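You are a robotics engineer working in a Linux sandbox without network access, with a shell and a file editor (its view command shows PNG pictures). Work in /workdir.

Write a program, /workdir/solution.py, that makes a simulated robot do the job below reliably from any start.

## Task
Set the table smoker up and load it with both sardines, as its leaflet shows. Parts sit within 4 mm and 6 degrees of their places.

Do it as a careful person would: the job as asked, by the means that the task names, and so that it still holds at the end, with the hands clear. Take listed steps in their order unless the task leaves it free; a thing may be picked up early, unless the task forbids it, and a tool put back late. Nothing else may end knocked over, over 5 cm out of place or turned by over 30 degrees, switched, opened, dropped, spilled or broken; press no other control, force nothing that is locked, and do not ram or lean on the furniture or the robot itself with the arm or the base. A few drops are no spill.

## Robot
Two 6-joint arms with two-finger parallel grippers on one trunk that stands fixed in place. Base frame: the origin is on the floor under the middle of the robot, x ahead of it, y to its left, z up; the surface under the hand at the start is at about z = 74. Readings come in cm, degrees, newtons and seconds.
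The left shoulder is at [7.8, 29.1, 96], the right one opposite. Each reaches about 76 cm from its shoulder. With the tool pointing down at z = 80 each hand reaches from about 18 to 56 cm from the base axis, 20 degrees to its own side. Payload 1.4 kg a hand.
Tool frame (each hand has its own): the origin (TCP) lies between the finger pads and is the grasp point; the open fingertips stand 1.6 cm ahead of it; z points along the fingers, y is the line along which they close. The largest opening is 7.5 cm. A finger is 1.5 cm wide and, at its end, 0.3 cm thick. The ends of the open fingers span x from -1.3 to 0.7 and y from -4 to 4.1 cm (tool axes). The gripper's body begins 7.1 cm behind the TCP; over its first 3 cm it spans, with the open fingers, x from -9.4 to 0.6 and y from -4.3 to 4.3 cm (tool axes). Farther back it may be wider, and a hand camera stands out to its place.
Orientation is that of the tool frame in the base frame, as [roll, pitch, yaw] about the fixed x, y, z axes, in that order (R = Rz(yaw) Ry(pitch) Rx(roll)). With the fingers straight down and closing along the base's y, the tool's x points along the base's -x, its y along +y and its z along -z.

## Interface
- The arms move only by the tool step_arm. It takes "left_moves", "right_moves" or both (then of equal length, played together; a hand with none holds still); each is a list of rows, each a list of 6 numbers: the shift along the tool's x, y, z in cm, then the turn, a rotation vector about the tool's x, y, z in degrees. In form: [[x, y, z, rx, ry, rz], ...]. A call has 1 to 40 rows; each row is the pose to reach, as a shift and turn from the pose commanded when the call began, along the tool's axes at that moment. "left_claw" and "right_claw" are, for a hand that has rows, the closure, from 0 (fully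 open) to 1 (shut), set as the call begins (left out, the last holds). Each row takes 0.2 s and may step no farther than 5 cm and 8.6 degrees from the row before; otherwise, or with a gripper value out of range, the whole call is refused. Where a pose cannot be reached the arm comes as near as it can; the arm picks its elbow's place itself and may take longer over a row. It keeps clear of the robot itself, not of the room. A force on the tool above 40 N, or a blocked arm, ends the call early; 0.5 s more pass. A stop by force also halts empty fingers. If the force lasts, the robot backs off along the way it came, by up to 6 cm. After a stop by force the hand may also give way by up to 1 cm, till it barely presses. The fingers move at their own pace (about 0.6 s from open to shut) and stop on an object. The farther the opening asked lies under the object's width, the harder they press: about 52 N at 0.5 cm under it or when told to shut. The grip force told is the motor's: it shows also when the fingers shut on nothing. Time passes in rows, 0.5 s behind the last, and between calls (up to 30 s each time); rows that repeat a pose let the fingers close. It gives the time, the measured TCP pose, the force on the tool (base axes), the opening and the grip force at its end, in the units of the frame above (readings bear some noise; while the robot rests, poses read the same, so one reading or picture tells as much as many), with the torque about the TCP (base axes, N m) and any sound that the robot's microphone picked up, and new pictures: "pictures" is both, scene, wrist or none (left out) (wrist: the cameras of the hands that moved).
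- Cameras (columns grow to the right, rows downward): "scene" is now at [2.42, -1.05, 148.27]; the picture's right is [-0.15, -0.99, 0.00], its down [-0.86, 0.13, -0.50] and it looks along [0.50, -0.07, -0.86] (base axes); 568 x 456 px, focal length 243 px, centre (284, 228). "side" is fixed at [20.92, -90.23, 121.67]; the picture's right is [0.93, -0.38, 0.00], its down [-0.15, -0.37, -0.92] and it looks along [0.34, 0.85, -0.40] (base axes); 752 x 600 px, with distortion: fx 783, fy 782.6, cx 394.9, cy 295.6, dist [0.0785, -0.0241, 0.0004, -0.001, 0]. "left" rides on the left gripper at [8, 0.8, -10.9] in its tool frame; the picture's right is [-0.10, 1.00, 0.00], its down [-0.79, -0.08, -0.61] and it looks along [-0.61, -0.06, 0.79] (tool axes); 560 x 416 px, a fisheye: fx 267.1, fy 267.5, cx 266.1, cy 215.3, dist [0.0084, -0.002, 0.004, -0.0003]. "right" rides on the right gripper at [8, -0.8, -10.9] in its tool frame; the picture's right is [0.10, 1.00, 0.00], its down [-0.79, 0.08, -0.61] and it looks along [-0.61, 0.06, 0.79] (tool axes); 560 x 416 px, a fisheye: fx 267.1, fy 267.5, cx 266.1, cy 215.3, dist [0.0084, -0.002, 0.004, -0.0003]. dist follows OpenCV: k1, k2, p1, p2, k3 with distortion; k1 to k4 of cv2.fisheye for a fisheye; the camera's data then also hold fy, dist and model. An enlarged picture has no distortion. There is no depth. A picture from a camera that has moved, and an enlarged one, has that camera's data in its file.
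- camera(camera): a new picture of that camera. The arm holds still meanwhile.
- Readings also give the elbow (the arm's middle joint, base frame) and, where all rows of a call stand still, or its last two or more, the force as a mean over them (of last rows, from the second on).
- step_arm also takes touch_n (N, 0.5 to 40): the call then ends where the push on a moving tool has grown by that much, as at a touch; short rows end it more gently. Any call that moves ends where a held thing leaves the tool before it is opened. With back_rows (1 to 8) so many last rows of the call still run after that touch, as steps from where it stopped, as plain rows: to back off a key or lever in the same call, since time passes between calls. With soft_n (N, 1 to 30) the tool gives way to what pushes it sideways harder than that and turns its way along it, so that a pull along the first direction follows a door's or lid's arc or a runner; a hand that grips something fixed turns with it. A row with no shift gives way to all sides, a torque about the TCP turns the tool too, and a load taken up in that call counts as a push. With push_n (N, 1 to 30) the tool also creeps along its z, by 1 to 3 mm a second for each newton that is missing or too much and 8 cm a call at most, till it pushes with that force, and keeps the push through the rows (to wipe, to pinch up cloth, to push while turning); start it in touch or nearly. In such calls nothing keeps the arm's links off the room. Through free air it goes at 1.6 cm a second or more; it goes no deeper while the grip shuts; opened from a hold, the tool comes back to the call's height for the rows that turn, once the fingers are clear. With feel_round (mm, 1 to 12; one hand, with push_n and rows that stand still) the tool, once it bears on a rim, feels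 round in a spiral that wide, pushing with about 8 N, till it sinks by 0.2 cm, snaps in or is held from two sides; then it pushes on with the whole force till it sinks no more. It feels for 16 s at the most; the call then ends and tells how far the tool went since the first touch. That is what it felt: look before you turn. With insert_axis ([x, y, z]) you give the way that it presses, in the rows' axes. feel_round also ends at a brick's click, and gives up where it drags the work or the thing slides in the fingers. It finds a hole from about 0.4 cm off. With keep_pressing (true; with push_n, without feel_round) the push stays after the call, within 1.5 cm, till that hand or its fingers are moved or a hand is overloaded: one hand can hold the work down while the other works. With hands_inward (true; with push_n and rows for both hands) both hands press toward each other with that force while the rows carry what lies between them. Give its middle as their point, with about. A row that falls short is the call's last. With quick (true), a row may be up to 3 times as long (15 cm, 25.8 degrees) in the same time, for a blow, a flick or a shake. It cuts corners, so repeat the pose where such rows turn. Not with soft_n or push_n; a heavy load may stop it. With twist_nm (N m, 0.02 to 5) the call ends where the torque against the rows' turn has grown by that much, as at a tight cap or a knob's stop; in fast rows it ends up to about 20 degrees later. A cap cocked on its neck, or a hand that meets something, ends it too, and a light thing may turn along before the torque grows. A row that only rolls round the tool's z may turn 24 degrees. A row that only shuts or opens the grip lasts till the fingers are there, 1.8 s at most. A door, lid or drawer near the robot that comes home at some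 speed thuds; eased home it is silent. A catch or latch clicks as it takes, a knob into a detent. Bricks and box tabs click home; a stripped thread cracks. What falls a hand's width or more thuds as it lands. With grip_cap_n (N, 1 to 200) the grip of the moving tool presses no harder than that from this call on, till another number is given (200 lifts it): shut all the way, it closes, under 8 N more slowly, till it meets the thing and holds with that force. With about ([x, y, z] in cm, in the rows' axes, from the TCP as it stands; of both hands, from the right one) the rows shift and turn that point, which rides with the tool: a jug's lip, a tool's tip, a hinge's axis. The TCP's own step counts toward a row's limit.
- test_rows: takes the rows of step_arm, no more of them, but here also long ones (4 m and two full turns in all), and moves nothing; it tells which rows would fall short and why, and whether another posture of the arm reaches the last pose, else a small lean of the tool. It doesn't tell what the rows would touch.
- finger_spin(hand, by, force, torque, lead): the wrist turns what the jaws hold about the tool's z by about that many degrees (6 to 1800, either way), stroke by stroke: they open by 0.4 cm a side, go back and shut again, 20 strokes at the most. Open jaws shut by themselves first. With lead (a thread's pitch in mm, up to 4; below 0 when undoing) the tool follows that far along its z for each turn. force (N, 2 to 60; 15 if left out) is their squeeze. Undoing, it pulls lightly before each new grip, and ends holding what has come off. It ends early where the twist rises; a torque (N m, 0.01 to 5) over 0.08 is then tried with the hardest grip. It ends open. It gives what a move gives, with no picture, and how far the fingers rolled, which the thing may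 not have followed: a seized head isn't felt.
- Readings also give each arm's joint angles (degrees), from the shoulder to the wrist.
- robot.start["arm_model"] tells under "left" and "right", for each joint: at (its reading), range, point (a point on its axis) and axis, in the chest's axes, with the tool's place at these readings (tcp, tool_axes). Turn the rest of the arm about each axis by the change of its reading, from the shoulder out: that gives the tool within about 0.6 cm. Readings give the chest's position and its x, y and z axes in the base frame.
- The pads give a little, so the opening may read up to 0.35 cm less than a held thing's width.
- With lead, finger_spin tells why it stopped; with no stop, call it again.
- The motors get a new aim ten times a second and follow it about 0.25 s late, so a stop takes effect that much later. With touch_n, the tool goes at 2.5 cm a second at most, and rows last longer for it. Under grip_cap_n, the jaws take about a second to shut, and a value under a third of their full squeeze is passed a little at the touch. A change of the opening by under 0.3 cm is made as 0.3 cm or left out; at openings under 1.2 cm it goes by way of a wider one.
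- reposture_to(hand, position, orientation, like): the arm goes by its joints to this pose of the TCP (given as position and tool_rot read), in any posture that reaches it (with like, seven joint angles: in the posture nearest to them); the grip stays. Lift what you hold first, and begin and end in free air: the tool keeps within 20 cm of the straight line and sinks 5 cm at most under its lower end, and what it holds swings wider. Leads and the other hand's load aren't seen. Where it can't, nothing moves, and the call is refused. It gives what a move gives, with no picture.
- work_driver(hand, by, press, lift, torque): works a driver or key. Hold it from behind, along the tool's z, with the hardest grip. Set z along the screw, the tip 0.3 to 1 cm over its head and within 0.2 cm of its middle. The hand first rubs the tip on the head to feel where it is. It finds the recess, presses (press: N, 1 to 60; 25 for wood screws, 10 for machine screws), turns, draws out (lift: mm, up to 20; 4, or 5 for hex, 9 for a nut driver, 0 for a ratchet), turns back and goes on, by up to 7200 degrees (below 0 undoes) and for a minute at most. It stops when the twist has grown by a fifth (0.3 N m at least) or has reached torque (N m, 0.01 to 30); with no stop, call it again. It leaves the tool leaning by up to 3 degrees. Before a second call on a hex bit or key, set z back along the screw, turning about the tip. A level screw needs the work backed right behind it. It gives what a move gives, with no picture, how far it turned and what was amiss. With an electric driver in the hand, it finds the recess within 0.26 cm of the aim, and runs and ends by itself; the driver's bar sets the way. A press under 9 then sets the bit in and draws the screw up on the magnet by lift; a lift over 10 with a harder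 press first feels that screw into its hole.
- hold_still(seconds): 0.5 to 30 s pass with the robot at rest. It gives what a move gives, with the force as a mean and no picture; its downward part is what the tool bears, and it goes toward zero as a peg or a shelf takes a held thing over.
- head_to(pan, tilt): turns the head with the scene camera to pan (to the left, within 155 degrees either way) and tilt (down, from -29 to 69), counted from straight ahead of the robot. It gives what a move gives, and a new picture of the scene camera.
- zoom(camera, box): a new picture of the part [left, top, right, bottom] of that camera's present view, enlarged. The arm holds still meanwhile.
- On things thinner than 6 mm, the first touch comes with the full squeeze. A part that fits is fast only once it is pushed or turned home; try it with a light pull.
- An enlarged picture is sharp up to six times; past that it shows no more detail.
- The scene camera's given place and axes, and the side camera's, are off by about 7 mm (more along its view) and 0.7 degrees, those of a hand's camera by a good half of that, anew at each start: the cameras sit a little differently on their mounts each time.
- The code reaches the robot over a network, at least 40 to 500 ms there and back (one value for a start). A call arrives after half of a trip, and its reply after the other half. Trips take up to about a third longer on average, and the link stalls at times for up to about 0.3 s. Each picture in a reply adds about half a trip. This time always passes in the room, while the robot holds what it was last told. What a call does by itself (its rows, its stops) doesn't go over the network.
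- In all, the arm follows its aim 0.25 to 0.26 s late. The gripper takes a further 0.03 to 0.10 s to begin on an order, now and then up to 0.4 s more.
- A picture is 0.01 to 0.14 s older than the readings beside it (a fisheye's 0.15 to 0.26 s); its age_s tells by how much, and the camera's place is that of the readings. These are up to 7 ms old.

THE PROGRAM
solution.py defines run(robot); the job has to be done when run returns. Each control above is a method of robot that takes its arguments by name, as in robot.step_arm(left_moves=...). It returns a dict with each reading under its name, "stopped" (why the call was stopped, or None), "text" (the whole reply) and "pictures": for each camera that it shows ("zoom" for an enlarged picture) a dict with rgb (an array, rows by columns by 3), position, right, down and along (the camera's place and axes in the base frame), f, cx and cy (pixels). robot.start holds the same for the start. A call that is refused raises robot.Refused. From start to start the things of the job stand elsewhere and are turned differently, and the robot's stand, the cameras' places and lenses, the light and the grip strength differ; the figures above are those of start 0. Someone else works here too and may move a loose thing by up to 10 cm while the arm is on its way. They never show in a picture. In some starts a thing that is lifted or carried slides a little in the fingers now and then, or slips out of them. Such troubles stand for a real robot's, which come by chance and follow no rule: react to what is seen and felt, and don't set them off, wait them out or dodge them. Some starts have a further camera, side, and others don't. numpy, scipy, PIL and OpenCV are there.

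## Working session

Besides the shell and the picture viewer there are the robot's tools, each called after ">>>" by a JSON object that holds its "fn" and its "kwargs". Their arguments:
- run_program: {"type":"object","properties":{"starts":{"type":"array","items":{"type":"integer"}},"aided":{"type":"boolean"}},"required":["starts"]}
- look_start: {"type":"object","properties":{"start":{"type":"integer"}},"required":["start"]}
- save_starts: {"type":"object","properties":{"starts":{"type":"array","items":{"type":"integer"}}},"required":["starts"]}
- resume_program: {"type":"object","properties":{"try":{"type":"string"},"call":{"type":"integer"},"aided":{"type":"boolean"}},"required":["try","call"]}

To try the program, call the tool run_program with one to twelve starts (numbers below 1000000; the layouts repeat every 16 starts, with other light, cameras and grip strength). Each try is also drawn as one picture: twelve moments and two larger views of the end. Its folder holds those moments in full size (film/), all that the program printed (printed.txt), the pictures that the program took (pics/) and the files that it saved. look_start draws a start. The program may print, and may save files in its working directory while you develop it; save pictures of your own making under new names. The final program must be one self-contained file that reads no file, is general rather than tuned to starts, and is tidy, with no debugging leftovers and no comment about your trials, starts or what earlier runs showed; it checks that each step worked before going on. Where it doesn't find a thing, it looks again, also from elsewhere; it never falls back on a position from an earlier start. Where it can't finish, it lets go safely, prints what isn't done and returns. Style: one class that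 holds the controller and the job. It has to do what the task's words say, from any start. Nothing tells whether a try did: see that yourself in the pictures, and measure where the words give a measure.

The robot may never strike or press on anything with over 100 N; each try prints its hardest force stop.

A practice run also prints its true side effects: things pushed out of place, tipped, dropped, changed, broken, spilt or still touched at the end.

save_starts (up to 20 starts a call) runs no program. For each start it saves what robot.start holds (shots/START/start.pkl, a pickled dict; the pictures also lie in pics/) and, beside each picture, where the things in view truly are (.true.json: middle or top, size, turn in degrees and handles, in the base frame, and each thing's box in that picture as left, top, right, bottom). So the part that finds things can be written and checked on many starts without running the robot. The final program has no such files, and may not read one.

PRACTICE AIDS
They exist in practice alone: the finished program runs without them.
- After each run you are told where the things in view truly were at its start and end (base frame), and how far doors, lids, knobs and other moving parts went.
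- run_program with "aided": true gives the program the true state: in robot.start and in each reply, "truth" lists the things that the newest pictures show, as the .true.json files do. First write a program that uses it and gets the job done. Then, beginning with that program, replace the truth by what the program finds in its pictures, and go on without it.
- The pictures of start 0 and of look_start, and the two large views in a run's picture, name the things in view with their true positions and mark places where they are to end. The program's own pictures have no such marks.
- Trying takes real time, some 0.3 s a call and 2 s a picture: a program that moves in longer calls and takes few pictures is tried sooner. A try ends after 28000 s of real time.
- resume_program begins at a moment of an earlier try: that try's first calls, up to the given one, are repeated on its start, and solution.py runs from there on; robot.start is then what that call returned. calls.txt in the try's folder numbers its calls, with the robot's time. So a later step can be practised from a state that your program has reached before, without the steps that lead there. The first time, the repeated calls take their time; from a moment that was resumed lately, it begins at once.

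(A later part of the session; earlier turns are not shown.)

```bash
cd /workdir/dev; cat geo.py shp.py fit.py
```

```text
import numpy as np, cv2, json
from scipy.spatial.transform import Rotation

def pose(p=(0,0,0), R=None):
    T=np.eye(4); T[:3,3]=p
    if R is not None: T[:3,:3]=R
    return T
def turn(v): return cv2.Rodrigues(np.asarray(v,float).reshape(3,1))[0]
def rotvec(R): return Rotation.from_matrix(R).as_rotvec()
def flat(x,y,z,yaw): return pose((x,y,z),turn([0,0,np.radians(yaw)]))
def inv(T):
    return pose(-T[:3,:3].T@T[:3,3],T[:3,:3].T)
def apply(T,P): return np.asarray(P)@T[:3,:3].T+T[:3,3]
def nudge(T,d):
    return pose(T[:3,3]+d[:3],turn(d[3:])@T[:3,:3])
def between(A,B):
    return np.r_[B[:3,3]-A[:3,3],rotvec(B[:3,:3]@A[:3,:3].T)]
def cam_pose(c):
    R=np.array([c['right'],c['down'],c['along']],float).T
    U,_,V=np.linalg.svd(R)
    return pose(c['position'],U@V)
def project(c,P):
    P=np.asarray(P,float)
    if c.get('model')=='fisheye':
        r=np.hypot(P[...,0],P[...,1])+1e-9; a=np.arctan2(r,P[...,2]); k=c['dist']; a2=a*a
        s=a*(1+a2*(k[0]+a2*(k[1]+a2*(k[2]+a2*k[3]))))/r
        x,y=P[...,0]*s,P[...,1]*s
    else:
        z=np.maximum(P[...,2],1e-3); x,y=P[...,0]/z,P[...,1]/z
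        if c.get('model')=='radial':
            k1,k2,p1,p2,k3=c['dist']; r2=x*x+y*y; s=1+r2*(k1+r2*(k2+r2*k3))
            x,y=x*s+2*p1*x*y+p2*(r2+2*x*x),y*s+p1*(r2+2*y*y)+2*p2*x*y
    return np.stack([c['cx']+c['f']*x,c['cy']+c.get('fy',c['f'])*y],-1)-0.5
def load(path):
    c=json.load(open(path+'.json')); c['rgb']=cv2.imread(path+'.png')[...,::-1].copy(); return c
def ray(c,uv,C=None):
    C=cam_pose(c) if C is None else C
    d=np.array([(uv[0]+.5-c['cx'])/c['f'],(uv[1]+.5-c['cy'])/c.get('fy',c['f']),1.])
    if c.get('model')=='fisheye':
        t=np.hypot(d[0],d[1]); a=t; k=c['dist']
        for _ in range(10): a=t/(1+k[0]*a**2+k[1]*a**4+k[2]*a**6+k[3]*a**8)
        d=np.array([d[0]/t*np.sin(a),d[1]/t*np.sin(a),np.cos(a)])
    return C[:3,3],C[:3,:3]@d
from geo import *
def mirrored(items, axes=(0,1)):
    out=[np.array(i,float) for i in items]
    for a in axes:
        flip=np.ones(3); flip[a]=-1
        out+= [o*flip for o in out]
    return out
def path(*pts): return [(a,b) for a,b in zip(pts[:-1],pts[1:])]
def rect(x,y,z,c=0.0): return mirrored([((x,-y+c,z),(x,y-c,z))],(0,))+mirrored([((-x+c,y,z),(x-c,y,z))],(1,))
def block(x,y,z0,z1): return rect(x,y,z1)+rect(x,y,z0)+mirrored([((x,y,z0),(x,y,z1))])
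def shape(lines=(),boxes=(),circles=(),drums=(),tubes=()):
    b=np.array(boxes,float).reshape(-1,2,3)
    return dict(lines=np.array(lines,float).reshape(-1,2,3),boxes=np.sort(b,axis=1),circles=list(circles),drums=list(drums),tubes=list(tubes))
DIM=dict(
 stand=dict(base=0.42,t=0.4,lx=2.1,ly=2.1,bar=6.2,bt=0.4,bx=7.25,by=6.2,ri=2.7,ro=3.1,rh=1.25),
 pan=dict(x=9.2,y=5.8,w=0.2,floor=0.2,lz=4.05,lt=0.3,lx=7.95,ri=2.45,ro=2.8,rh=0.75,hy=2.0,h0=5.4,h1=6.6),
 plate=dict(top=2.5,t=0.27,fx=2.0,fy=0.18),
 rack=dict(t=0.4,fx=2.45,fy=0.15,f0=0.3),
 lid=dict(z0=0.8,z1=1.05,kr=1.4,k0=2.1,k1=3.6,lx=8.7,ly=5.3),
 burner=dict(h=2.5,nr=1.65,n0=3.0,wr=1.35),
 cup=dict(ri=2.12,fill=1.7))
def build(name,d):
    g=type('d',(),d)
    if name=='stand':
        X,Y,H=9.8,6.4,7.4
        top=path((X-g.lx,Y,H),(X,Y,H),(X,Y-g.ly,H))+path((X-g.lx,Y-g.t,H),(X-g.t,Y-g.t,H),(X-g.t,Y-g.ly,H))
        ups=[((X,Y,0),(X,Y,H)),((X-g.lx,Y,g.base),(X-g.lx,Y,H)),((X,Y-g.ly,g.base),(X,Y-g.ly,H)),((X-g.lx,Y-g.t,g.base),(X-g.lx,Y-g.t,H)),((X-g.t,Y-g.ly,g.base),(X-g.t,Y-g.ly,H))]
        bars=[((g.bx,-g.by,g.bar),(g.bx,g.by,g.bar)),((g.bx,-g.by,g.bar-g.bt),(g.bx,g.by,g.bar-g.bt)),((X-g.t,-Y+g.ly,g.bar),(X-g.t,Y-g.ly,g.bar)),((X-g.t,-Y+g.ly,g.bar-g.bt),(X-g.t,Y-g.ly,g.bar-g.bt))]
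        base=mirrored([((-X+g.lx,Y,g.base),(X-g.lx,Y,g.base))],(1,))+mirrored([((X,-Y+g.ly,g.base),(X,Y-g.ly,g.base))],(0,))
        return shape(rect(X,Y,0)+base+mirrored(top+ups)+mirrored(bars,(0,)),
            [((-X,-Y,0),(X,Y,g.base))]+mirrored([((X-g.lx,Y-g.t,0),(X,Y,H)),((X-g.t,Y-g.ly,0),(X,Y,H))])+mirrored([((g.bx,-g.by,g.bar-g.bt),(X-g.t,g.by,g.bar))],(0,)),
            circles=[(g.ri,g.rh),(g.ro,g.rh),(g.ri,g.base),(g.ro,g.base)],tubes=[(g.ri,g.ro,0,g.rh)])
    if name=='pan':
        H=7.8; xi,yi=g.x-g.w,g.y-g.w
        ledge=[((g.lx,-yi,g.lz),(g.lx,yi,g.lz)),((g.lx,-yi,g.lz-g.lt),(g.lx,yi,g.lz-g.lt)),((xi,-yi,g.lz),(xi,yi,g.lz))]
        hd=path((g.x,g.hy,g.h1),(10.6,g.hy,g.h1),(10.6,-g.hy,g.h1),(g.x,-g.hy,g.h1),(g.x,g.hy,g.h1))+path((g.x,g.hy,g.h0),(10.6,g.hy,g.h0),(10.6,-g.hy,g.h0),(g.x,-g.hy,g.h0))
        return shape(rect(g.x,g.y,H,.4)+rect(xi,yi,H,.4)+rect(g.x,g.y,0,.4)+rect(xi,yi,g.floor,.4)+mirrored([((g.x-.08,g.y-.08,0),(g.x-.08,g.y-.08,H))])+mirrored(ledge+hd,(0,)),
            [((-g.x,-g.y,0),(g.x,g.y,g.floor))]+mirrored([((xi,-yi,0),(g.x,yi,H)),((g.lx,-yi,g.lz-g.lt),(xi,yi,g.lz)),((g.x,-g.hy,g.h0),(10.6,g.hy,g.h1))],(0,))+mirrored([((-xi,yi,0),(xi,g.y,H))],(1,)),
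            circles=[(g.ri,g.rh),(g.ro,g.rh),(g.ri,g.floor),(g.ro,g.floor)],tubes=[(g.ri,g.ro,0,g.rh)])
    if name=='plate':
        X,Y=7.65,5.3
        return shape(rect(X,Y,g.top)+mirrored([((X,-Y,0),(X,Y,0))],(0,))+mirrored([((X,Y,0),(X,Y,g.top)),((X-g.t,Y,0),(X-g.t,Y,g.top-g.t))])+mirrored([((-X+g.t,Y,g.top-g.t),(X-g.t,Y,g.top-g.t))],(1,))+block(g.fx,g.fy,g.top,3.4),
            [((-X,-Y,g.top-g.t),(X,Y,g.top)),((-g.fx,-g.fy,g.top),(g.fx,g.fy,3.4))]+mirrored([((X-g.t,-Y,0),(X,Y,g.top))],(0,)))
    if name=='rack':
        X,Y=8.7,5.3
        return shape(rect(X,Y,g.t/2,.3)+rect(X-g.t,Y-g.t,g.t/2,.3)+block(g.fx,g.fy,g.f0,3.0),[((-g.fx,-g.fy,g.f0),(g.fx,g.fy,3.0))])
    if name=='lid':
        X,Y=9.4,6.0
        return shape(rect(X,Y,g.z1)+rect(X,Y,g.z0)+rect(g.lx,g.ly,0),[((-X,-Y,g.z0),(X,Y,g.z1)),((-g.lx,-g.ly,0),(g.lx,g.ly,g.z0))],circles=[(g.kr,g.k0),(g.kr,g.k1)],drums=[(g.kr,g.k0,g.k1)],tubes=[(0,g.kr,g.k0,g.k1)])
    if name=='burner':
        return shape(circles=[(2.5,0),(2.5,g.h),(g.nr,g.n0),(g.nr,3.6),(g.wr,3.6)],drums=[(2.5,0,g.h),(g.nr,g.n0,3.6)],tubes=[(0,2.5,0,g.h),(0,g.nr,0,3.6)])
    if name=='cup':
        return shape(circles=[(2.25,0),(2.25,2),(g.ri,2),(g.ri,g.fill)],drums=[(2.25,0,2)],tubes=[(0,2.25,0,g.fill),(g.ri,2.25,0,2)])
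def outline(sh,eye,step):
    """points, directions and edge numbers in the shape's frame"""
    lines=list(sh['lines'])
    for r,z0,z1 in sh['drums']:
        d=np.hypot(eye[0],eye[1])
        if d>1.05*r:
            for s in (-1,1):
                a=np.arctan2(eye[1],eye[0])+s*np.arccos(r/d)
                lines.append(np.array([[r*np.cos(a),r*np.sin(a),z0],[r*np.cos(a),r*np.sin(a),z1]]))
    P,D,E=[],[],[]
    for k,(a,b) in enumerate(lines):
        L=np.linalg.norm(b-a); n=max(1,int(L/step)); t=(np.arange(n)+.5)/n
        P.append(a+t[:,None]*(b-a)); D.append(np.tile((b-a)/L,(n,1))); E.append(np.full(n,k))
    for k,(r,z) in enumerate(sh['circles']):
        n=max(16,int(2*np.pi*r/step)); a=(np.arange(n)+.5)*2*np.pi/n
        P.append(np.c_[r*np.cos(a),r*np.sin(a),np.full(n,z)]); D.append(np.c_[-np.sin(a),np.cos(a),0*a]); E.append(len(lines)+4*k+np.arange(n)*4//n)
    return np.vstack(P),np.vstack(D),np.concatenate(E)
def hidden(sh,P,eye,grow=-0.02):
    d=eye-P; d=np.where(np.abs(d)<1e-9,1e-9,d); out=np.zeros(len(P),bool)
    if len(sh['boxes']):
        a=(sh['boxes'][:,0]-grow-P[:,None])/d[:,None]; b=(sh['boxes'][:,1]+grow-P[:,None])/d[:,None]
        out|=(np.maximum(np.minimum(a,b).max(2),0)<np.minimum(np.maximum(a,b).min(2),1)).any(1)
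    for ri,ro,z0,z1 in sh['tubes']:
        a=(z0-grow-P[:,2])/d[:,2]; b=(z1+grow-P[:,2])/d[:,2]
        t0=np.maximum(np.minimum(a,b),0); t1=np.minimum(np.maximum(a,b),1)
        tm=np.clip(-(P[:,:2]*d[:,:2]).sum(1)/(d[:,:2]**2).sum(1),t0,t1)
        r=[np.linalg.norm(P[:,:2]+t[:,None]*d[:,:2],axis=1) for t in (t0,t1,tm)]
        out|=(t0<t1)&(r[2]<ro+grow)&(np.maximum(r[0],r[1])>(ri-grow if ri else -1))
    return out
def samples(c,sh,T,step=0.25,others=()):
    eye=inv(T)[:3,3]
    P,D,E=outline(sh,eye,step)
    ok=~hidden(sh,P,eye)
    Q=apply(T,P)
    for s2,T2,gr in others:
        I=inv(T2); ok&=~hidden(s2,apply(I,Q),I[:3,3],gr)
    u=project(c,Q); h,w=c['rgb'].shape[:2]
    ok&=(u[:,0]>2)&(u[:,0]<w-3)&(u[:,1]>2)&(u[:,1]<h-3)&(Q[:,2]>1)
    return P[ok],D[ok],E[ok]
def draw(c,items,scale=2,step=0.25,im=None):
    if im is None: im=cv2.resize(c['rgb'][...,::-1],None,fx=scale,fy=scale,interpolation=cv2.INTER_CUBIC)
    for sh,T in items:
        P,D,E=samples(c,sh,T,step)
        for u in (project(c,apply(T,P))+.5)*scale-.5:
            cv2.circle(im,(int(round(u[0]*16)),int(round(u[1]*16))),12,(0,0,255),-1,cv2.LINE_AA,4)
    return im
from shp import *
BINS=12
def edges(c):
    """adds gradient tensor and, per direction, the distance to the nearest edge"""
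    if 'tensor' in c: return c
    L=cv2.GaussianBlur(np.log(c['rgb'].astype(np.float32)+30),(0,0),0.9)
    gx=cv2.Scharr(L,-1,1,0)/32; gy=cv2.Scharr(L,-1,0,1)/32
    t=np.dstack([(gx*gx).mean(2),(gx*gy).mean(2),(gy*gy).mean(2)])
    a=0.5*np.arctan2(2*t[...,1],t[...,0]-t[...,2]); m=np.sqrt(np.hypot(2*t[...,1],t[...,0]-t[...,2]))
    c['noise']=max(0.008,3*float(np.percentile(m[m>0],40)))
    h,w=m.shape; X,Y=np.meshgrid(np.arange(w,dtype=np.float32),np.arange(h,dtype=np.float32))
    ridge=m>c['noise']
    for s in(-1,1): ridge&=m>=cv2.remap(m,X+s*np.cos(a),Y+s*np.sin(a),cv2.INTER_LINEAR)
    near=[]
    for k in range(BINS):
        on=ridge&(np.cos(2*(a-k*np.pi/BINS))>np.cos(2.2*np.pi/BINS))
        on=on&(cv2.boxFilter(on.astype(np.uint8),-1,(5,5),normalize=False)>=4)
        near.append(np.minimum(cv2.distanceTransform((~on).astype(np.uint8),cv2.DIST_L2,3)*4,255).astype(np.uint8))
    c['tensor']=t; c['near']=np.array(near)
    return c
def linear(c,T,P,D):
    Q=apply(T,P); u=project(c,Q)
    G=np.stack([project(c,Q+e)-u for e in np.eye(3)*1e-3],-1)*1e3
    t=(G@(D@T[:3,:3].T)[...,None])[...,0]; t/=np.linalg.norm(t,axis=1)[:,None]+1e-9
    J=np.concatenate([G,np.cross((Q-T[:3,3])[:,None],G)],-1)
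    return u,np.c_[-t[:,1],t[:,0]],J
def gather(c,members,T,blockers,count):
    Ps,Ds,Es=[],[],[]
    for k,(sh,M) in enumerate(members):
        oth=[(s,T@N,-.02) for j,(s,N) in enumerate(members) if j!=k]+list(blockers)
        P,D,E=samples(c,sh,T@M,0.3,oth)
        Ps.append(apply(M,P)); Ds.append(D@M[:3,:3].T); Es.append(E+1000*k)
    P,D,E=np.vstack(Ps),np.vstack(Ds),np.concatenate(Es)
    if c.get('model')=='fisheye' and len(P):
        Q=apply(T,P); ok=Q[:,2]>0.56*np.linalg.norm(Q,axis=1); P,D,E=P[ok],D[ok],E[ok]
    i=np.linspace(0,len(P)-1,min(count,len(P))).astype(int)
    return P[i],D[i],E[i]
def search(c,members,T0,cov,blockers,rng,count=1500):
    L=np.linalg.cholesky(cov+1e-10*np.eye(6)); z=np.zeros(6); Z=None; sig=None
    h,w=c['rgb'].shape[:2]; near=c['near'].ravel()
    while True:
        T=nudge(T0,L@z)
        P,D,_=gather(c,members,T,blockers,220)
        if len(P)<12: return T
        u,n,J=linear(c,T,P,D); JL=J@L; Jn=np.einsum('ni,nij->nj',n,JL)
        H=Jn.T@Jn/len(P)
        if Z is None:
            sig=float(np.clip(np.sqrt(np.trace(H))/3,1.5,9)); Z=rng.standard_normal((2*count,6))*1.3; Z[0]=0
        else:
            S=np.linalg.cholesky(np.linalg.inv(np.eye(6)*2+H/sig**2))
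            Z=np.vstack([Z,Z[(rng.random(count)**2*len(Z)).astype(int)]+rng.standard_normal((count,6))@S.T*rng.uniform(.3,1.2,(count,1))])
        k=np.round(np.arctan2(n[:,1],n[:,0])/np.pi*BINS).astype(int)%BINS
        x=np.clip(u[:,0]+(Z-z)@JL[:,0].T+.5,0,w-1).astype(int); y=np.clip(u[:,1]+(Z-z)@JL[:,1].T+.5,0,h-1).astype(int)
        gain=1/(1+(np.arange(256)/4/sig)**2)
        s=gain[near[(k*h+y)*w+x]].mean(1)-0.004*(Z*Z).sum(1)
        Z=Z[np.argsort(-s)[:60]]; z=Z[0]
        if sig<1.1: return nudge(T0,L@z)
        sig*=0.72
def peaks(c,u,n,reach):
    r=np.arange(-reach-.5,reach+.6,.5,dtype=np.float32)
    M=(u[:,None]+r[:,None]*n[:,None]).astype(np.float32)
    t=cv2.remap(c['tensor'],M[...,0],M[...,1],cv2.INTER_LINEAR)
    nn=t[...,0]*n[:,:1]**2+2*t[...,1]*n[:,:1]*n[:,1:]+t[...,2]*n[:,1:]**2
    g=np.sqrt(np.maximum(nn-4*(t[...,0]+t[...,2]-nn),0))
    g=cv2.GaussianBlur(g.astype(np.float32),(5,1),0.9)
    a,b,d=g[:,:-2],g[:,1:-1],g[:,2:]
    top=(b>=a)&(b>d)&(b>0.8*c['noise'])
    off=r[1:-1]+0.25*(a-d)/np.minimum(a-2*b+d,-1e-9)
    merit=np.where(top,b/(b+2*c['noise'])/(1+(2*off/reach)**2),0)
    j=merit.argmax(1); i=np.arange(len(u))
    return np.where(top[i,j],off[i,j],99.),b[i,j]/(b[i,j]+2*c['noise'])
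def refine(c,members,T0,T,cov,blockers,count=700):
    prior=np.linalg.inv(cov+1e-10*np.eye(6)); info=np.zeros((6,6)); pull=np.zeros(6); share=0.; P=[]
    for it,reach in enumerate((3,3,2.5,2.5,2,2)):
        if it in(0,3): P,D,E=gather(c,members,T,blockers,count)
        if len(P)<12: return dict(T=T,share=0.,info=info*0,pull=pull*0,n=len(P))
        u,n,J=linear(c,T,P,D); Jn=np.einsum('ni,nij->nj',n,J)
        off,st=peaks(c,u,n,reach)
        var=0.3**2+(0.03*np.linalg.norm(Jn[:,:3],axis=1))**2
        _,which,size=np.unique(E,return_inverse=True,return_counts=True)
        w=(off<50)*st/var/(1+off**2/(4*var))**2/(2+size[which]/4)
        d=between(T0,T)
        info=(Jn*w[:,None]).T@Jn; pull=(Jn*w[:,None]).T@(np.where(off<50,off,0)+Jn@d)
        T=nudge(T0,np.linalg.solve(info+prior,pull))
        share=float(np.mean(np.abs(off)<1.5))
    return dict(T=T,share=share,info=info,pull=pull,n=len(P),off=off,u=u,E=E)
def fit(c,members,T0,cov,blockers=(),rng=np.random.default_rng(0)):
    edges(c)
    return refine(c,members,T0,search(c,members,T0,cov,blockers,rng),cov,blockers)
def spread(t,deg): return np.diag(np.r_[np.ones(3)*t,np.ones(3)*np.radians(deg)]**2)
def carry(T,pivot):
    """how a nudge about pivot moves T"""
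    A=np.eye(6); A[:3,3:]=np.cross(np.eye(3),T[:3,3]-pivot).T
    return A
def gripper(op):
    h=op/2
    b=[((-9.4,-4.3,-9),(1,4.3,-5.5)),((-7.5,-3,-20),(-1.4,3,-7))]
    for s in(-1,1):
        for z0,z1,x0,t in((0,1.6,-2,.7),(-1.5,0,-3.4,1.2),(-3,-1.5,-5,1.9),(-6,-3,-9.4,2.7)):
            b.append(((x0,s*h,z0),(1,s*(h+t),z1)))
    return shape(boxes=b)
```

```bash
cd /workdir/dev; cat arm.py servo.py reach.py; cat ../truth.py; cat ../solution.py
```

```text
from geo import *
import pickle
DOWN=np.diag([-1.,1,-1])
def tool(p,az=180,lean=0,roll=0):
    """az: where tool x (camera side) points; lean: hand leans towards camera side"""
    return pose(p,turn([0,0,np.radians(az-180)])@DOWN@turn([0,-np.radians(lean),0])@turn([np.radians(roll),0,0]))
def joints(side,T):
    T=np.asarray(T); R=T[...,:3,:3]; z=R[...,2]; x=R[...,0]
    W=T[...,:3,3]-4.44*x-16.6*z-[6,30 if side=='left' else -30,96]
    r=np.hypot(W[...,0],W[...,1]); e=np.stack([W[...,0]/r,W[...,1]/r,0*r],-1); s=np.stack([-e[...,1],e[...,0],0*r],-1)
    pitch=np.arctan2((z*e).sum(-1),z[...,2])%(2*np.pi)
    out=np.arcsin((z*s).sum(-1))
    a=r-2-7.39*np.sin(pitch); b=W[...,2]-7.39*np.cos(pitch); d=np.hypot(a,b)
    bend=np.arccos(np.clip((d*d-26.4**2-25.22**2)/(2*26.4*25.22),-1,1))
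    sh=np.arctan2(a,b)-np.arctan2(25.22*np.sin(bend),26.4+25.22*np.cos(bend))
    x0=e*np.cos(pitch)[...,None]-np.array([0,0,1.])*np.sin(pitch)[...,None]
    roll=np.arctan2((np.cross(x0,x)*z).sum(-1),(x0*x).sum(-1))
    el=np.degrees(bend)+13.74
    return np.stack([np.degrees(np.arctan2(W[...,1],W[...,0])),np.degrees(sh),el,np.degrees(pitch-sh)-el,np.degrees(out),np.degrees(roll),d],-1)
class Rig:
    def __init__(s,robot):
        s.r=robot; s.last=robot.start; s.log=[]; s.T={}; s.take(robot.start,'start')
    def take(s,r,tag=''):
        s.last=r
        for h in('left','right'):
            if h+'_position' in r: s.T[h]=pose(r[h+'_position'],Rotation.from_euler('xyz',r[h+'_tool_rot'],degrees=True).as_matrix())
        s.log.append(dict(r,tag=tag,T=dict(s.T)))
        return r
    def rows(s,A,B,v=2.5,w=6,n=1):
        D=inv(A)@B; rv=np.degrees(rotvec(D[:3,:3]))
        n=max(n,int(np.ceil(max(np.linalg.norm(D[:3,3])/v,np.linalg.norm(rv)/w))))
        return [list(np.r_[D[:3,3],rv]*(i+1)/n) for i in range(n)]
    def go(s,h,B,tag='',v=2.5,w=6,hold=1,**k):
        rows=s.rows(s.T[h],B,v,w); rows+=[rows[-1]]*hold
        r=s.take(s.r.step_arm(**{h+'_moves':rows},**k),tag)
        e=between(B,s.T[h])
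        print(tag,h,'err',e[:3].round(2),np.degrees(e[3:]).round(1),'F',r[h+'_wrist_force'],r['stopped'],[v for k,v in r.items() if 'reach' in k])
        return r
    def save(s): pickle.dump(s.log,open('log.pkl','wb'))
if __name__=='__main__':
    d=pickle.load(open('/workdir/shots/0/start.pkl','rb'))
    for h in('left','right'):
        T=pose(d[h+'_position'],Rotation.from_euler('xyz',d[h+'_tool_rot'],degrees=True).as_matrix())
        print(joints(h,T).round(1),d[h+'_joint angles'])
    print(tool((0,0,0),180,30).round(2))
def fk(side,q):
    az,sh,el,wr,out,roll=np.radians(q[:6])
    e=np.array([np.cos(az),np.sin(az),0]); s=np.array([-np.sin(az),np.cos(az),0]); up=np.array([0,0,1.])
    d=lambda a:e*np.sin(a)+up*np.cos(a)
    pitch=sh+el+wr
    W=np.array([6,30 if side=='left' else -30,96.])+2*e+26.4*d(sh)+25.22*d(sh+el-np.radians(13.74))+7.39*d(pitch)
    z=d(pitch)*np.cos(out)+s*np.sin(out); x0=d(pitch+np.pi/2); x=x0*np.cos(roll)+np.cross(z,x0)*np.sin(roll)
    return pose(W+4.44*x+16.6*z,np.c_[x,np.cross(z,x),z])
from arm import *
import itertools
NOISE=np.array([.08,.2,.28,.2,.1,.1])
def jac(h,q,pt):
    T=fk(h,q); X=T@pt
    return np.stack([between(X,fk(h,q+e)@pt) for e in np.eye(6)*.01],1)/.01
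class Servo(Rig):
    def __init__(s,robot):
        super().__init__(robot)
        s.cmd=dict(s.T); s.lag={h:np.array([[0,.3,-1,.4,0,0],[.42,1.3,1,1,.8,.65]]).T for h in s.T}
        s.P={h:np.array([np.diag([.6**2,(.25*f)**2]) for f in s.lag[h][:,1]]) for h in s.T}
    def home(s,h,T):
        r=s.take(s.r.reposture_to(hand=h,position=list(T[:3,3]),orientation=list(Rotation.from_matrix(T[:3,:3]).as_euler('xyz',degrees=True))))
        s.cmd[h]=T
    def q(s,h): return joints(h,s.T[h])[:6]
    def drive(s,h,qs,tag='',**k):
        q0=s.q(h); aim=joints(h,s.cmd[h])[:6]; aims=[]; way=np.zeros(6); ref=q0.copy()
        for q in qs:
            mv=np.abs(q-ref)>.03; way[mv]=np.sign(q-ref)[mv]; ref[mv]=q[mv]
            new=np.where(way!=0,q+s.lag[h][:,0]+way*s.lag[h][:,1],aim)
            D=between(fk(h,aim),fk(h,new)); n=int(max(np.linalg.norm(D[:3])/4.6,np.degrees(np.linalg.norm(D[3:]))/8))+1
            aims+=[aim+(new-aim)*(i+1)/n for i in range(n)]; aim=new
        aims.append(aim)
        for i in range(0,len(aims),40):
            I=inv(s.cmd[h]); rows=[]
            for a in aims[i:i+40]:
                D=I@fk(h,a); rows.append([float(v) for v in np.r_[D[:3,3],np.degrees(rotvec(D[:3,:3]))]])
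            r=s.take(s.r.step_arm(**{h+'_moves':rows},**k),tag); s.cmd[h]=fk(h,a)
        q1=s.q(h); far=np.abs(q1-q0)[1:4].sum()
        for j in range(6):
            s.P[h][j]+=np.diag([(.012*far)**2*(1 if j in(1,2,3) else .1)+.03**2,(.003*far)**2])
            if way[j]:
                H=np.array([1,way[j]]); K=s.P[h][j]@H/(H@s.P[h][j]@H+NOISE[j]**2)
                s.lag[h][j]+=K*(aim[j]-q1[j]-H@s.lag[h][j]); s.P[h][j]-=np.outer(K,H@s.P[h][j])
        e=between(fk(h,qs[-1]),s.T[h])
        print('%-7s'%tag,'mv',(qs[-1]-q0).round(1),'qerr',(q1-qs[-1]).round(2),'err',e[:3].round(2),np.degrees(e[3:]).round(1),r['stopped'] or '',r[h+'_opening'],r[h+'_grip_force'])
        return r
    def move(s,h,B,tag='',v=2.5,**k):
        A=s.T[h]; d=between(A,B); n=int(max(np.linalg.norm(d[:3])/v,np.degrees(np.linalg.norm(d[3:]))/(2.4*v))*1.5)+3
        t=np.arange(1,n+1)/n; t=t*t*(3-2*t)
        return s.drive(h,[joints(h,nudge(A,d*x))[:6] for x in t],tag,**k)
    def trim(s,h,B,tag='',tol=(.1,.1,.25,1.5,1.5,.5),**k):
        q=s.q(h); W=1/np.r_[tol[:3],np.radians(tol[3:])]; J=jac(h,q,np.eye(4))*W[:,None]; e=between(s.T[h],B)*W; best=None
        for use in itertools.product((False,True),repeat=6):
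            use=np.array(use); dq=np.zeros(6)
            if use.any(): dq[use]=np.linalg.lstsq(J[:,use],e,rcond=None)[0]
            cost=((J@dq-e)**2).sum()+((J*NOISE)[:,use]**2).sum()
            if best is None or cost<best[0]: best=cost,dq
        if best[1].any(): s.drive(h,[q+best[1]*x for x in(.4,.8,1)],tag,**k)
        e=between(B,s.T[h]); print('        -> left',e[:3].round(2),np.degrees(e[3:]).round(1))
from arm import *
from shp import *
import sys; sys.path.insert(0,'..')
from truth import truth
SH={n:build(n,DIM[n]) for n in DIM}
SH['rack']['boxes']=np.vstack([SH['rack']['boxes'],[[[-8.7,-5.3,0],[8.7,5.3,.4]]]])
SH['fish']=shape(boxes=[((-6.8,-1.3,0),(6.8,1.3,1.6))]); SH['tray']=shape(boxes=[((-8,-6.25,0),(8,6.25,.4))])
NAME={'smoker stand':'stand','spirit burner':'burner','smoke pan':'pan','wood chip cup':'cup','drip plate':'plate','wire rack':'rack','smoker lid':'lid','sardine tray':'tray'}
def layout(s):
    L={}
    for t in truth(s):
        n=NAME.get(t['name'])
        if t['name']=='sardine': n='fish1' if 'fish0' in L else 'fish0'
        if n: L[n]=flat(*t['centre'][:2],t['foot_top_z'][0],t['yaw'])
    if 'tray' not in L: L['tray']=pose((L['fish0'][:3,3]+L['fish1'][:3,3])/2-[0,0,.4],L['fish0'][:3,:3])
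    return L
def hull(op):
    P=[]
    for z,xf,xb,t in((1.6,.7,-.5,.3),(.8,.75,-1.3,.45),(0,.8,-2.1,.6),(-.8,.85,-2.9,.8),(-1.6,.95,-3.7,1.1),(-2.5,1.05,-4.6,1.6),(-3.4,1.15,-6,2),(-4.2,1.2,-9.2,2.4),(-5.5,1.2,-9.3,2.4)):
        for x in np.linspace(xb,xf,2+int((xf-xb)/1.5)):
            for s in(-1,1): P+=[(x,s*op/2,z),(x,s*(op/2+t),z)]
    P+=[(x,y,z) for x in np.linspace(-9.4,.8,5) for y in np.linspace(-4.3,4.3,5) for z in(-6.3,-8)]
    P+=[(x,y,-11.3) for x in np.arange(0,8.) for y in(-1,1)]+[(8.7+x,y,-11.8+z) for x,z in((-1.4,0),(1.4,0),(0,1.4),(0,-1.4)) for y in(-1.8,1.8)]
    return np.array(P)
def gap(sh,P):
    d=np.full(P.shape[:-1],99.)
    for lo,hi in sh['boxes']:
        q=np.maximum(lo-P,P-hi); d=np.minimum(d,np.linalg.norm(np.maximum(q,0),axis=-1)+np.minimum(q.max(-1),0))
    for ri,ro,z0,z1 in sh['tubes']:
        r=np.hypot(P[...,0],P[...,1]); q=np.stack([np.maximum(r-ro,(ri if ri else -9)-r),np.maximum(z0-P[...,2],P[...,2]-z1)],-1)
        d=np.minimum(d,np.linalg.norm(np.maximum(q,0),axis=-1)+np.minimum(q.max(-1),0))
    return d
def grasps(kind):
    out=[]
    def add(x,y,floor,azs,op,depth):
        for az in azs:
            for le in range(-30,46,5):
                R=tool((0,0,0),az,le)[:3,:3]
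                low=min((R@[xx,0,1.6])[2] for xx in(.7,-.5))
                p=np.array([x,y,0])-R@[.1,0,1.6-depth]; p[2]=floor-low
                out.append((pose(p,R),op,le,az,(x,y)))
    allaz=range(0,360,15)
    if kind=='burner': add(0,0,1.15,allaz,5.6,.7)
    if kind=='cup': add(0,0,.8,allaz,5.1,.6)
    if kind=='stand': add(0,0,.55,allaz,7.4,.4)
    if kind=='lid': add(0,0,1.8,allaz,3.8,1.1)
    if kind=='plate':
        for x in(-1,0,1): add(x,0,2.6,(0,180),1.2,.4)
        add(0,0,2.6,(90,270),4.8,.4)
    if kind=='rack':
        for x in(-1.2,0,1.2): add(x,0,1.0,(0,180),1.2,1)
        add(0,0,1.0,(90,270),5.7,1)
    if kind=='fish':
        for x in(-2,-1,0,1): add(x,0,.15,(0,180),3.3,.6)
    if kind=='pan':
        for x in(-3,0,3):
            for y in(-5.7,5.7): add(x,y,5.4,(0,180),1.4,1.3)
    return out
def feasible(h,T,ops,obst):
    ok=np.ones(len(T),bool)
    for dz in (0,):
        q=joints(h,T); ok&=(q[:,6]<50.7)&(np.abs(q[:,3])<85)&(np.abs(q[:,5])<114)&(np.abs(q[:,4])<80)
    for i in np.where(ok)[0]:
        P=apply(T[i],hull(ops[i]))
        if P[:,2].min()<74.1 or any(gap(sh,apply(inv(M),P)).min()<.1 for sh,M in obst): ok[i]=False
    return ok
GR={k:grasps(k) for k in('burner','cup','lid','plate','rack','fish','pan','stand')}
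SEAT=dict(burner=(0,0,.42),pan=(0,0,6.2),cup=(0,0,6.4),plate=(0,0,6.4),rack=(0,0,10.25),fish0=(0,2.8,10.65),fish1=(0,-2.8,10.65),lid=(0,0,13.2))
RISE=dict(burner=1.5,pan=2,cup=1,plate=8.2,rack=4.4,fish0=4,fish1=4,lid=1.5)
def analyse(L,verbose=True):
    L=dict(L); res={}
    for n in SEAT:
        k=n.rstrip('01'); G=GR[k]; Gs=np.array([g[0] for g in G]); ops=[g[1] for g in G]
        obst=[(SH[m.rstrip('01')],T) for m,T in L.items() if m!=n]
        best=None; canplace=False
        for h in('left','right'):
            pick=feasible(h,L[n]@Gs,ops,obst) if joints(h,(L[n]@Gs))[:,6].min()<51 else np.zeros(len(G),bool)
            if not pick.any(): continue
            for yaw in (range(0,360,30) if k in('burner','cup') else (0,180)):
                goal=L['stand']@flat(*SEAT[n],yaw)
                idx=np.where(pick)[0]
                up=joints(h,pose((0,0,RISE[n]))@goal@Gs[idx]); idx=idx[(up[:,6]<51.2)&(np.abs(up[:,3])<86)]
                idx=idx[np.argsort([abs(G[i][2]) for i in idx])]
                for i in idx:
                    if best and abs(G[i][2])>=abs(best[1]): break
                    if feasible(h,(goal@Gs[i])[None],[ops[i]],obst)[0]: best=(h[0],G[i][2],G[i][3]); break
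        res[n]=best; L[n]=L['stand']@flat(*SEAT[n],0)
    return res
def show(res): return ' '.join('%s:%s'%(n[:3]+n[4:5]*(n[:4]=='fish'),'---- ' if r is None else '%s%3d%s'%(r[0],r[1],'e' if n in('plate','rack') and r[2]%180 else ' ')) for n,r in res.items())
if __name__=='__main__':
    for s in range(16):
        L=layout(s); print('%2d'%s,L['stand'][:2,3],show(analyse(L)),flush=True)
import json,glob,pickle
def truth(s):
    out=[]
    for c in ['scene','side','left','right']:
        try: t=json.load(open(f'/workdir/shots/{s}/pics/000_{c}.true.json'))
        except Exception as e: continue
        for th in t['things']:
            if not any(o['name']==th['name'] and o['centre']==th['centre'] for o in out): out.append(th)
    return out
if __name__=='__main__':
  for s in range(16):
    d=pickle.load(open(f'shots/{s}/start.pkl','rb'))
    print('START',s, d['left_position'],d['right_position'],d['chest position'],d['head pan, tilt'],d['pictures']['scene']['position'],d['pictures']['scene']['f'],list(d['pictures']))
    for th in sorted(truth(s),key=lambda t:t['name']):
        print('   %-15s'%th['name'],th['centre'],th['size'],th['yaw'],th['foot_top_z'],{k:v for k,v in th.items() if k not in('name','centre','size','yaw','foot_top_z','box','tilt')})
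import sys; sys.path.insert(0,'/workdir/dev')
from servo import *
np.set_printoptions(linewidth=220,suppress=True)
def run(robot):
    g=Servo(robot); h='right'
    g.home('left',tool((28,38,97),180))
    g.home(h,tool((28,-38,97),180))
    print([t for t in g.take(robot.camera(camera='scene'))['truth'] if 'leaf' in t['name']])
    g.take(robot.zoom(camera='side',box=[535,215,615,295]),'leafside')
    g.take(robot.zoom(camera='scene',box=[272,118,302,144]),'leafscene')
    g.move(h,tool((45,-18,92),0,0)@np.eye(4) if 0 else tool((45,-18,94),190,10),'a')
    T=tool((56,-12,94),190,75); print(joints(h,T))
    g.move(h,tool((50,-12,97),190,40),'a')
    g.move(h,T,'a',pictures='wrist')
    for box in([180,120,380,300],[200,200,340,330]): g.take(robot.zoom(camera='right',box=box),'leafhand')
    g.move(h,tool((45,-18,94),190,10),'a')
    side=robot.start['pictures']['side']
    for az,claw in((248,.6),(248,1)):
        g.move(h,tool((40,-15,88),az,-20),'grip',right_claw=claw,pictures='wrist')
        u=project(side,apply(inv(cam_pose(side))@g.T[h],(0,0,-2)))
        g.take(robot.zoom(camera='side',box=[int(u[0]-62),int(u[1]-50),int(u[0]+62),int(u[1]+50)]),'gripside')
        g.take(robot.zoom(camera='right',box=[130,160,400,360]),'griphand')
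    g.save()
```

View /workdir/start0/pics/000_side.png

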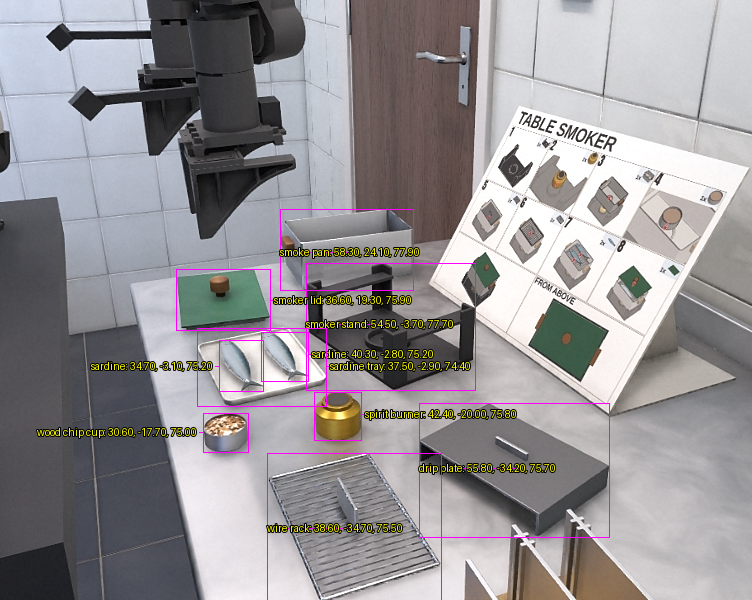

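```bash
cd /workdir; python3 truth.py | head -32; ls runs/003_start0/pics | tr '\n' ' '; ls runs/006_start0/pics | tr '\n' ' '; cat dev/rect.py; cat mont.py
```

```text
START 0 [29.71, 15.16, 99.93] [31.69, -9.94, 96.91] [-0.0, -0.0, 96.0] [-8.4, 59.8] [  2.42  -1.05 148.27] 242.6 ['scene', 'right', 'left', 'side']
   drip plate      [55.8, -34.2, 75.7] [15.3, 10.6, 3.4] -70.0 [74.0, 77.4] {}
   sardine         [34.7, -3.1, 75.2] [13.6, 2.8, 1.6] -87.0 [74.4, 76.0] {}
   sardine         [40.3, -2.8, 75.2] [13.6, 2.8, 1.6] -87.0 [74.4, 76.0] {}
   sardine tray    [37.5, -2.9, 74.4] [16.0, 12.5, 0.9] -87.0 [74.0, 74.9] {}
   smoke pan       [58.3, 24.1, 77.9] [21.2, 11.6, 7.8] -1.0 [74.0, 81.8] {}
   smoker lid      [36.6, 19.3, 75.9] [18.8, 12.0, 3.8] -96.0 [74.0, 77.8] {}
   smoker stand    [54.5, -3.7, 77.7] [19.6, 12.8, 7.4] 105.0 [74.0, 81.4] {}
   spirit burner   [42.4, -20.0, 75.8] [5.0, 5.0, 3.6] -109.0 [74.0, 77.6] {}
   wire rack       [38.6, -34.7, 75.5] [17.4, 10.6, 3.0] 91.0 [74.0, 77.0] {}
   wood chip cup   [30.6, -17.7, 75.0] [4.5, 4.5, 2.0] -75.0 [74.0, 76.0] {}
START 1 [32.33, 22.67, 96.73] [26.79, -5.76, 99.54] [0.02, -0.02, 96.01] [13.8, 61.6] [  2.06   1.64 148.05] 236.0 ['scene', 'right', 'left', 'side']
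   drip plate      [57.3, -21.0, 75.7] [15.3, 10.6, 3.4] 109.0 [74.0, 77.4] {}
   end wall        [37.2, -39.0, 78.5] [5.2, 0.4, 7.4] -90.0 [74.8, 82.2] {}
   sardine         [27.9, 9.9, 75.2] [13.6, 2.8, 1.6] -86.0 [74.4, 76.0] {}
   sardine         [33.5, 10.3, 75.2] [13.6, 2.8, 1.6] -86.0 [74.4, 76.0] {}
   sardine tray    [30.7, 10.1, 74.4] [16.0, 12.5, 0.9] -86.0 [74.0, 74.9] {}
   smoke pan       [47.6, 28.9, 77.9] [21.2, 11.6, 7.8] -88.0 [74.0, 81.8] {}
   smoker lid      [28.1, 34.5, 75.9] [18.8, 12.0, 3.8] -85.0 [74.0, 77.8] {}
   smoker stand    [51.6, 5.2, 77.7] [19.6, 12.8, 7.4] -83.0 [74.0, 81.4] {}
   spirit burner   [38.2, -6.0, 75.8] [5.0, 5.0, 3.6] -178.0 [74.0, 77.6] {}
   wall clamp      [32.4, -38.3, 76.5] [1.2, 7.8, 3.4] 0.0 [74.8, 78.2] {}
   wire rack       [39.1, -19.8, 75.5] [17.4, 10.6, 3.0] -176.0 [74.0, 77.0] {}
   wood chip cup   [30.9, -6.2, 75.0] [4.5, 4.5, 2.0] -163.0 [74.0, 76.0] {}
START 2 [30.3, 13.98, 99.79] [30.11, -14.16, 96.93] [-0.01, 0.0, 96.01] [-1.4, 61.9] [  2.23  -0.16 148.01] 247.2 ['scene', 'right', 'left', 'side']
   drip plate      [52.0, -28.1, 75.7] [15.3, 10.6, 3.4] -163.0 [74.0, 77.4] {}
   end wall        [37.2, -49.0, 78.5] [5.2, 0.4, 7.4] -90.0 [74.8, 82.2] {}
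   long wall       [42.0, -53.5, 78.5] [18.2, 1.2, 7.4] -90.0 [74.8, 82.2] {}
   sardine         [26.3, 1.8, 75.2] [13.6, 2.8, 1.6] -90.0 [74.4, 76.0] {}
   sardine         [31.9, 1.8, 75.2] [13.6, 2.8, 1.6] -90.0 [74.4, 76.0] {}
   sardine tray    [29.1, 1.8, 74.4] [16.0, 12.5, 0.9] -90.0 [74.0, 74.9] {}
   smoke pan       [45.0, 23.3, 77.9] [21.2, 11.6, 7.8] -99.0 [74.0, 81.8] {}
000_left.json 000_left.png 000_right.json 000_right.png 000_scene.json 000_scene.png 000_side.json 000_side.png 002_right.json 002_right.png 004_zoom.json 004_zoom.png 005_zoom.json 005_zoom.png 006_right.json 006_right.png 007_zoom.json 007_zoom.png 008_right.json 008_right.png 010_zoom.json 010_zoom.png 011_zoom.json 011_zoom.png 012_right.json 012_right.png 013_zoom.json 013_zoom.png 016_right.json 016_right.png 017_zoom.json 017_zoom.png 018_right.json 018_right.png 020_zoom.json 020_zoom.png 021_right.json 021_right.png 022_zoom.json 022_zoom.png 023_right.json 023_right.png 025_zoom.json 025_zoom.png 026_right.json 026_right.png 027_zoom.json 027_zoom.png 028_right.json 028_right.png 030_zoom.json 030_zoom.png 031_right.json 031_right.png 032_zoom.json 032_zoom.png 033_right.json 033_right.png 035_zoom.json 035_zoom.png 036_right.json 036_right.png 038_zoom.json 038_zoom.png 039_right.json 039_right.png 040_zoom.json 040_zoom.png 041_right.json 041_right.png 043_zoom.json 043_zoom.png 044_right.json 044_right.png 045_zoom.json 045_zoom.png 046_right.json 046_right.png 048_zoom.json 048_zoom.png 049_right.json 049_right.png 050_zoom.json 050_zoom.png 123_left.json 123_left.png 125_zoom.json 125_zoom.png 126_left.json 126_left.png 127_zoom.json 127_zoom.png 128_left.json 128_left.png 129_zoom.json 129_zoom.png 130_left.json 130_left.png 132_zoom.json 132_zoom.png 133_left.json 133_left.png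 134_zoom.json 134_zoom.png 135_left.json 135_left.png 137_zoom.json 137_zoom.png 138_left.json 138_left.png 139_zoom.json 139_zoom.png 140_left.json 140_left.png 141_zoom.json 141_zoom.png 142_left.json 142_left.png 144_zoom.json 144_zoom.png 000_left.json 000_left.png 000_right.json 000_right.png 000_scene.json 000_scene.png 000_side.json 000_side.png 003_scene.json 003_scene.png 004_zoom.json 004_zoom.png 005_zoom.json 005_zoom.png 009_right.json 009_right.png 011_zoom.json 011_zoom.png 012_zoom.json 012_zoom.png 015_right.json 015_right.png 016_zoom.json 016_zoom.png 017_zoom.json 017_zoom.png 019_right.json 019_right.png 020_zoom.json 020_zoom.png 021_zoom.json 021_zoom.png from fit import *
def rectify(c,T,o,a,b,la,lb,s,grid=.5,gain=1.):
    """picture of the plane o + i*a + j*b (in the frame T), s px per cm"""
    i=la[0]+(np.arange(int((la[1]-la[0])*s))+.5)/s; j=lb[1]-(np.arange(int((lb[1]-lb[0])*s))+.5)/s
    P=np.array(o)+i[None,:,None]*np.array(a)+j[:,None,None]*np.array(b)
    u=project(c,apply(T,P)).astype(np.float32)
    im=cv2.remap(c['rgb'][...,::-1],u[...,0],u[...,1],cv2.INTER_CUBIC)
    im=(255*(im/255.)**(1/gain)).astype(np.uint8); ov=im.copy()
    for v in np.arange(np.ceil(la[0]/grid),la[1]/grid)*grid:
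        x=int((v-la[0])*s); cv2.line(ov,(x,0),(x,2000),(0,0,255),1)
        if abs(v-round(v))<1e-6: cv2.putText(im,'%d'%round(v),(x+2,12),0,.45,(0,255,255),1); cv2.putText(ov,'%d'%round(v),(x+2,12),0,.45,(0,255,255),1)
    for v in np.arange(np.ceil(lb[0]/grid),lb[1]/grid)*grid:
        y=int((lb[1]-v)*s); cv2.line(ov,(0,y),(2000,y),(0,0,255),1)
        if abs(v-round(v))<1e-6: cv2.putText(im,'%d'%round(v),(2,y-2),0,.45,(0,255,255),1); cv2.putText(ov,'%d'%round(v),(2,y-2),0,.45,(0,255,255),1)
    return cv2.addWeighted(im,.7,ov,.3,0)
if __name__=='__main__':
    from calib0 import TP,VIEWS,C as CZ
    import pickle,sys
    sys.path.insert(0,'..'); from mont import mont
    log=pickle.load(open('/workdir/runs/003_start0/log.pkl','rb')); loc={l[0]:l for l in pickle.load(open('loc0.pkl','rb'))}; cams=pickle.load(open('cams0.pkl','rb'))
    DIM['pan'].update(ri=2.4,ro=2.65,hy=2.0,h0=5.4,h1=6.6,lx=7.9,lt=.3)
    I=np.eye(4)
    c=log[106]['pictures']['zoom']; T=fit(c,[(build('pan',DIM['pan']),I)],inv(loc[105][2])@TP['pan'],spread(.1,.3))['T']
    ims=[rectify(c,T,(0,0,7.8),(0,1,0),(1,0,0),(-6.5,6.5),(-11,-5),45),rectify(c,T,(0,0,.75),(0,1,0),(1,0,0),(-3.5,3.5),(-3.2,3.2),70)]
    c=CZ['010']; T=inv(cams[1])@TP['stand']
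    ims+=[rectify(c,T,(-9.8,0,0),(0,-1,0),(0,0,1),(-7,7),(-.5,8),42,gain=1.8),rectify(c,T,(0,6.4,0),(-1,0,0),(0,0,1),(3,10.5),(-.5,8),50,gain=1.8)]
    c=CZ['002']; T=inv(cams[0])@TP['stand']
    ims+=[rectify(c,T,(0,0,1.2),(0,1,0),(1,0,0),(-4,4),(-3.5,3.5),62,gain=2)]
    # finger
    c=log[3]['pictures']['zoom']; T=inv(cams[1])@loc[2][3]
    ims+=[rectify(c,T,(0,-3.9,0),(-1,0,0),(0,0,-1),(-2,11),(-2.5,8),42,gain=1.5)]
    mont(ims,'/workdir/v/a.png',3,590,450)
import cv2,numpy as np,sys
def mont(files,out,cols=3,w=568,h=456):
    ims=[]
    for f in files:
        im=cv2.imread(f) if isinstance(f,str) else f
        s=min(w/im.shape[1],h/im.shape[0]); im=cv2.resize(im,None,fx=s,fy=s,interpolation=cv2.INTER_AREA if s<1 else cv2.INTER_CUBIC)
        t=np.zeros((h,w,3),np.uint8); t[:im.shape[0],:im.shape[1]]=im[:h,:w]
        if isinstance(f,str): cv2.putText(t,f.split('/')[-1][:-4],(4,14),0,.45,(0,255,255),1)
        ims.append(t)
    while len(ims)%cols: ims.append(ims[0]*0)
    cv2.imwrite(out,np.vstack([np.hstack(ims[i:i+cols]) for i in range(0,len(ims),cols)]))
if __name__=='__main__':
    mont(sys.argv[5:],sys.argv[1],int(sys.argv[2]),int(sys.argv[3]),int(sys.argv[4]))Traceback (most recent call last):
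  File "/workdir/truth.py", line 15, in <module>
    print('   %-15s'%th['name'],th['centre'],th['size'],th['yaw'],th['foot_top_z'],{k:v for k,v in th.items() if k not in('name','centre','size','yaw','foot_top_z','box','tilt')})
    ~~~~~^^^^^^^^^^^^^^^^^^^^^^^^^^^^^^^^^^^^^^^^^^^^^^^^^^^^^^^^^^^^^^^^^^^^^^^^^^^^^^^^^^^^^^^^^^^^^^^^^^^^^^^^^^^^^^^^^^^^^^^^^^^^^^^^^^^^^^^^^^^^^^^^^^^^^^^^^^^^^^^^^^^^^^^^^^
BrokenPipeError: [Errno 32] Broken pipe
```

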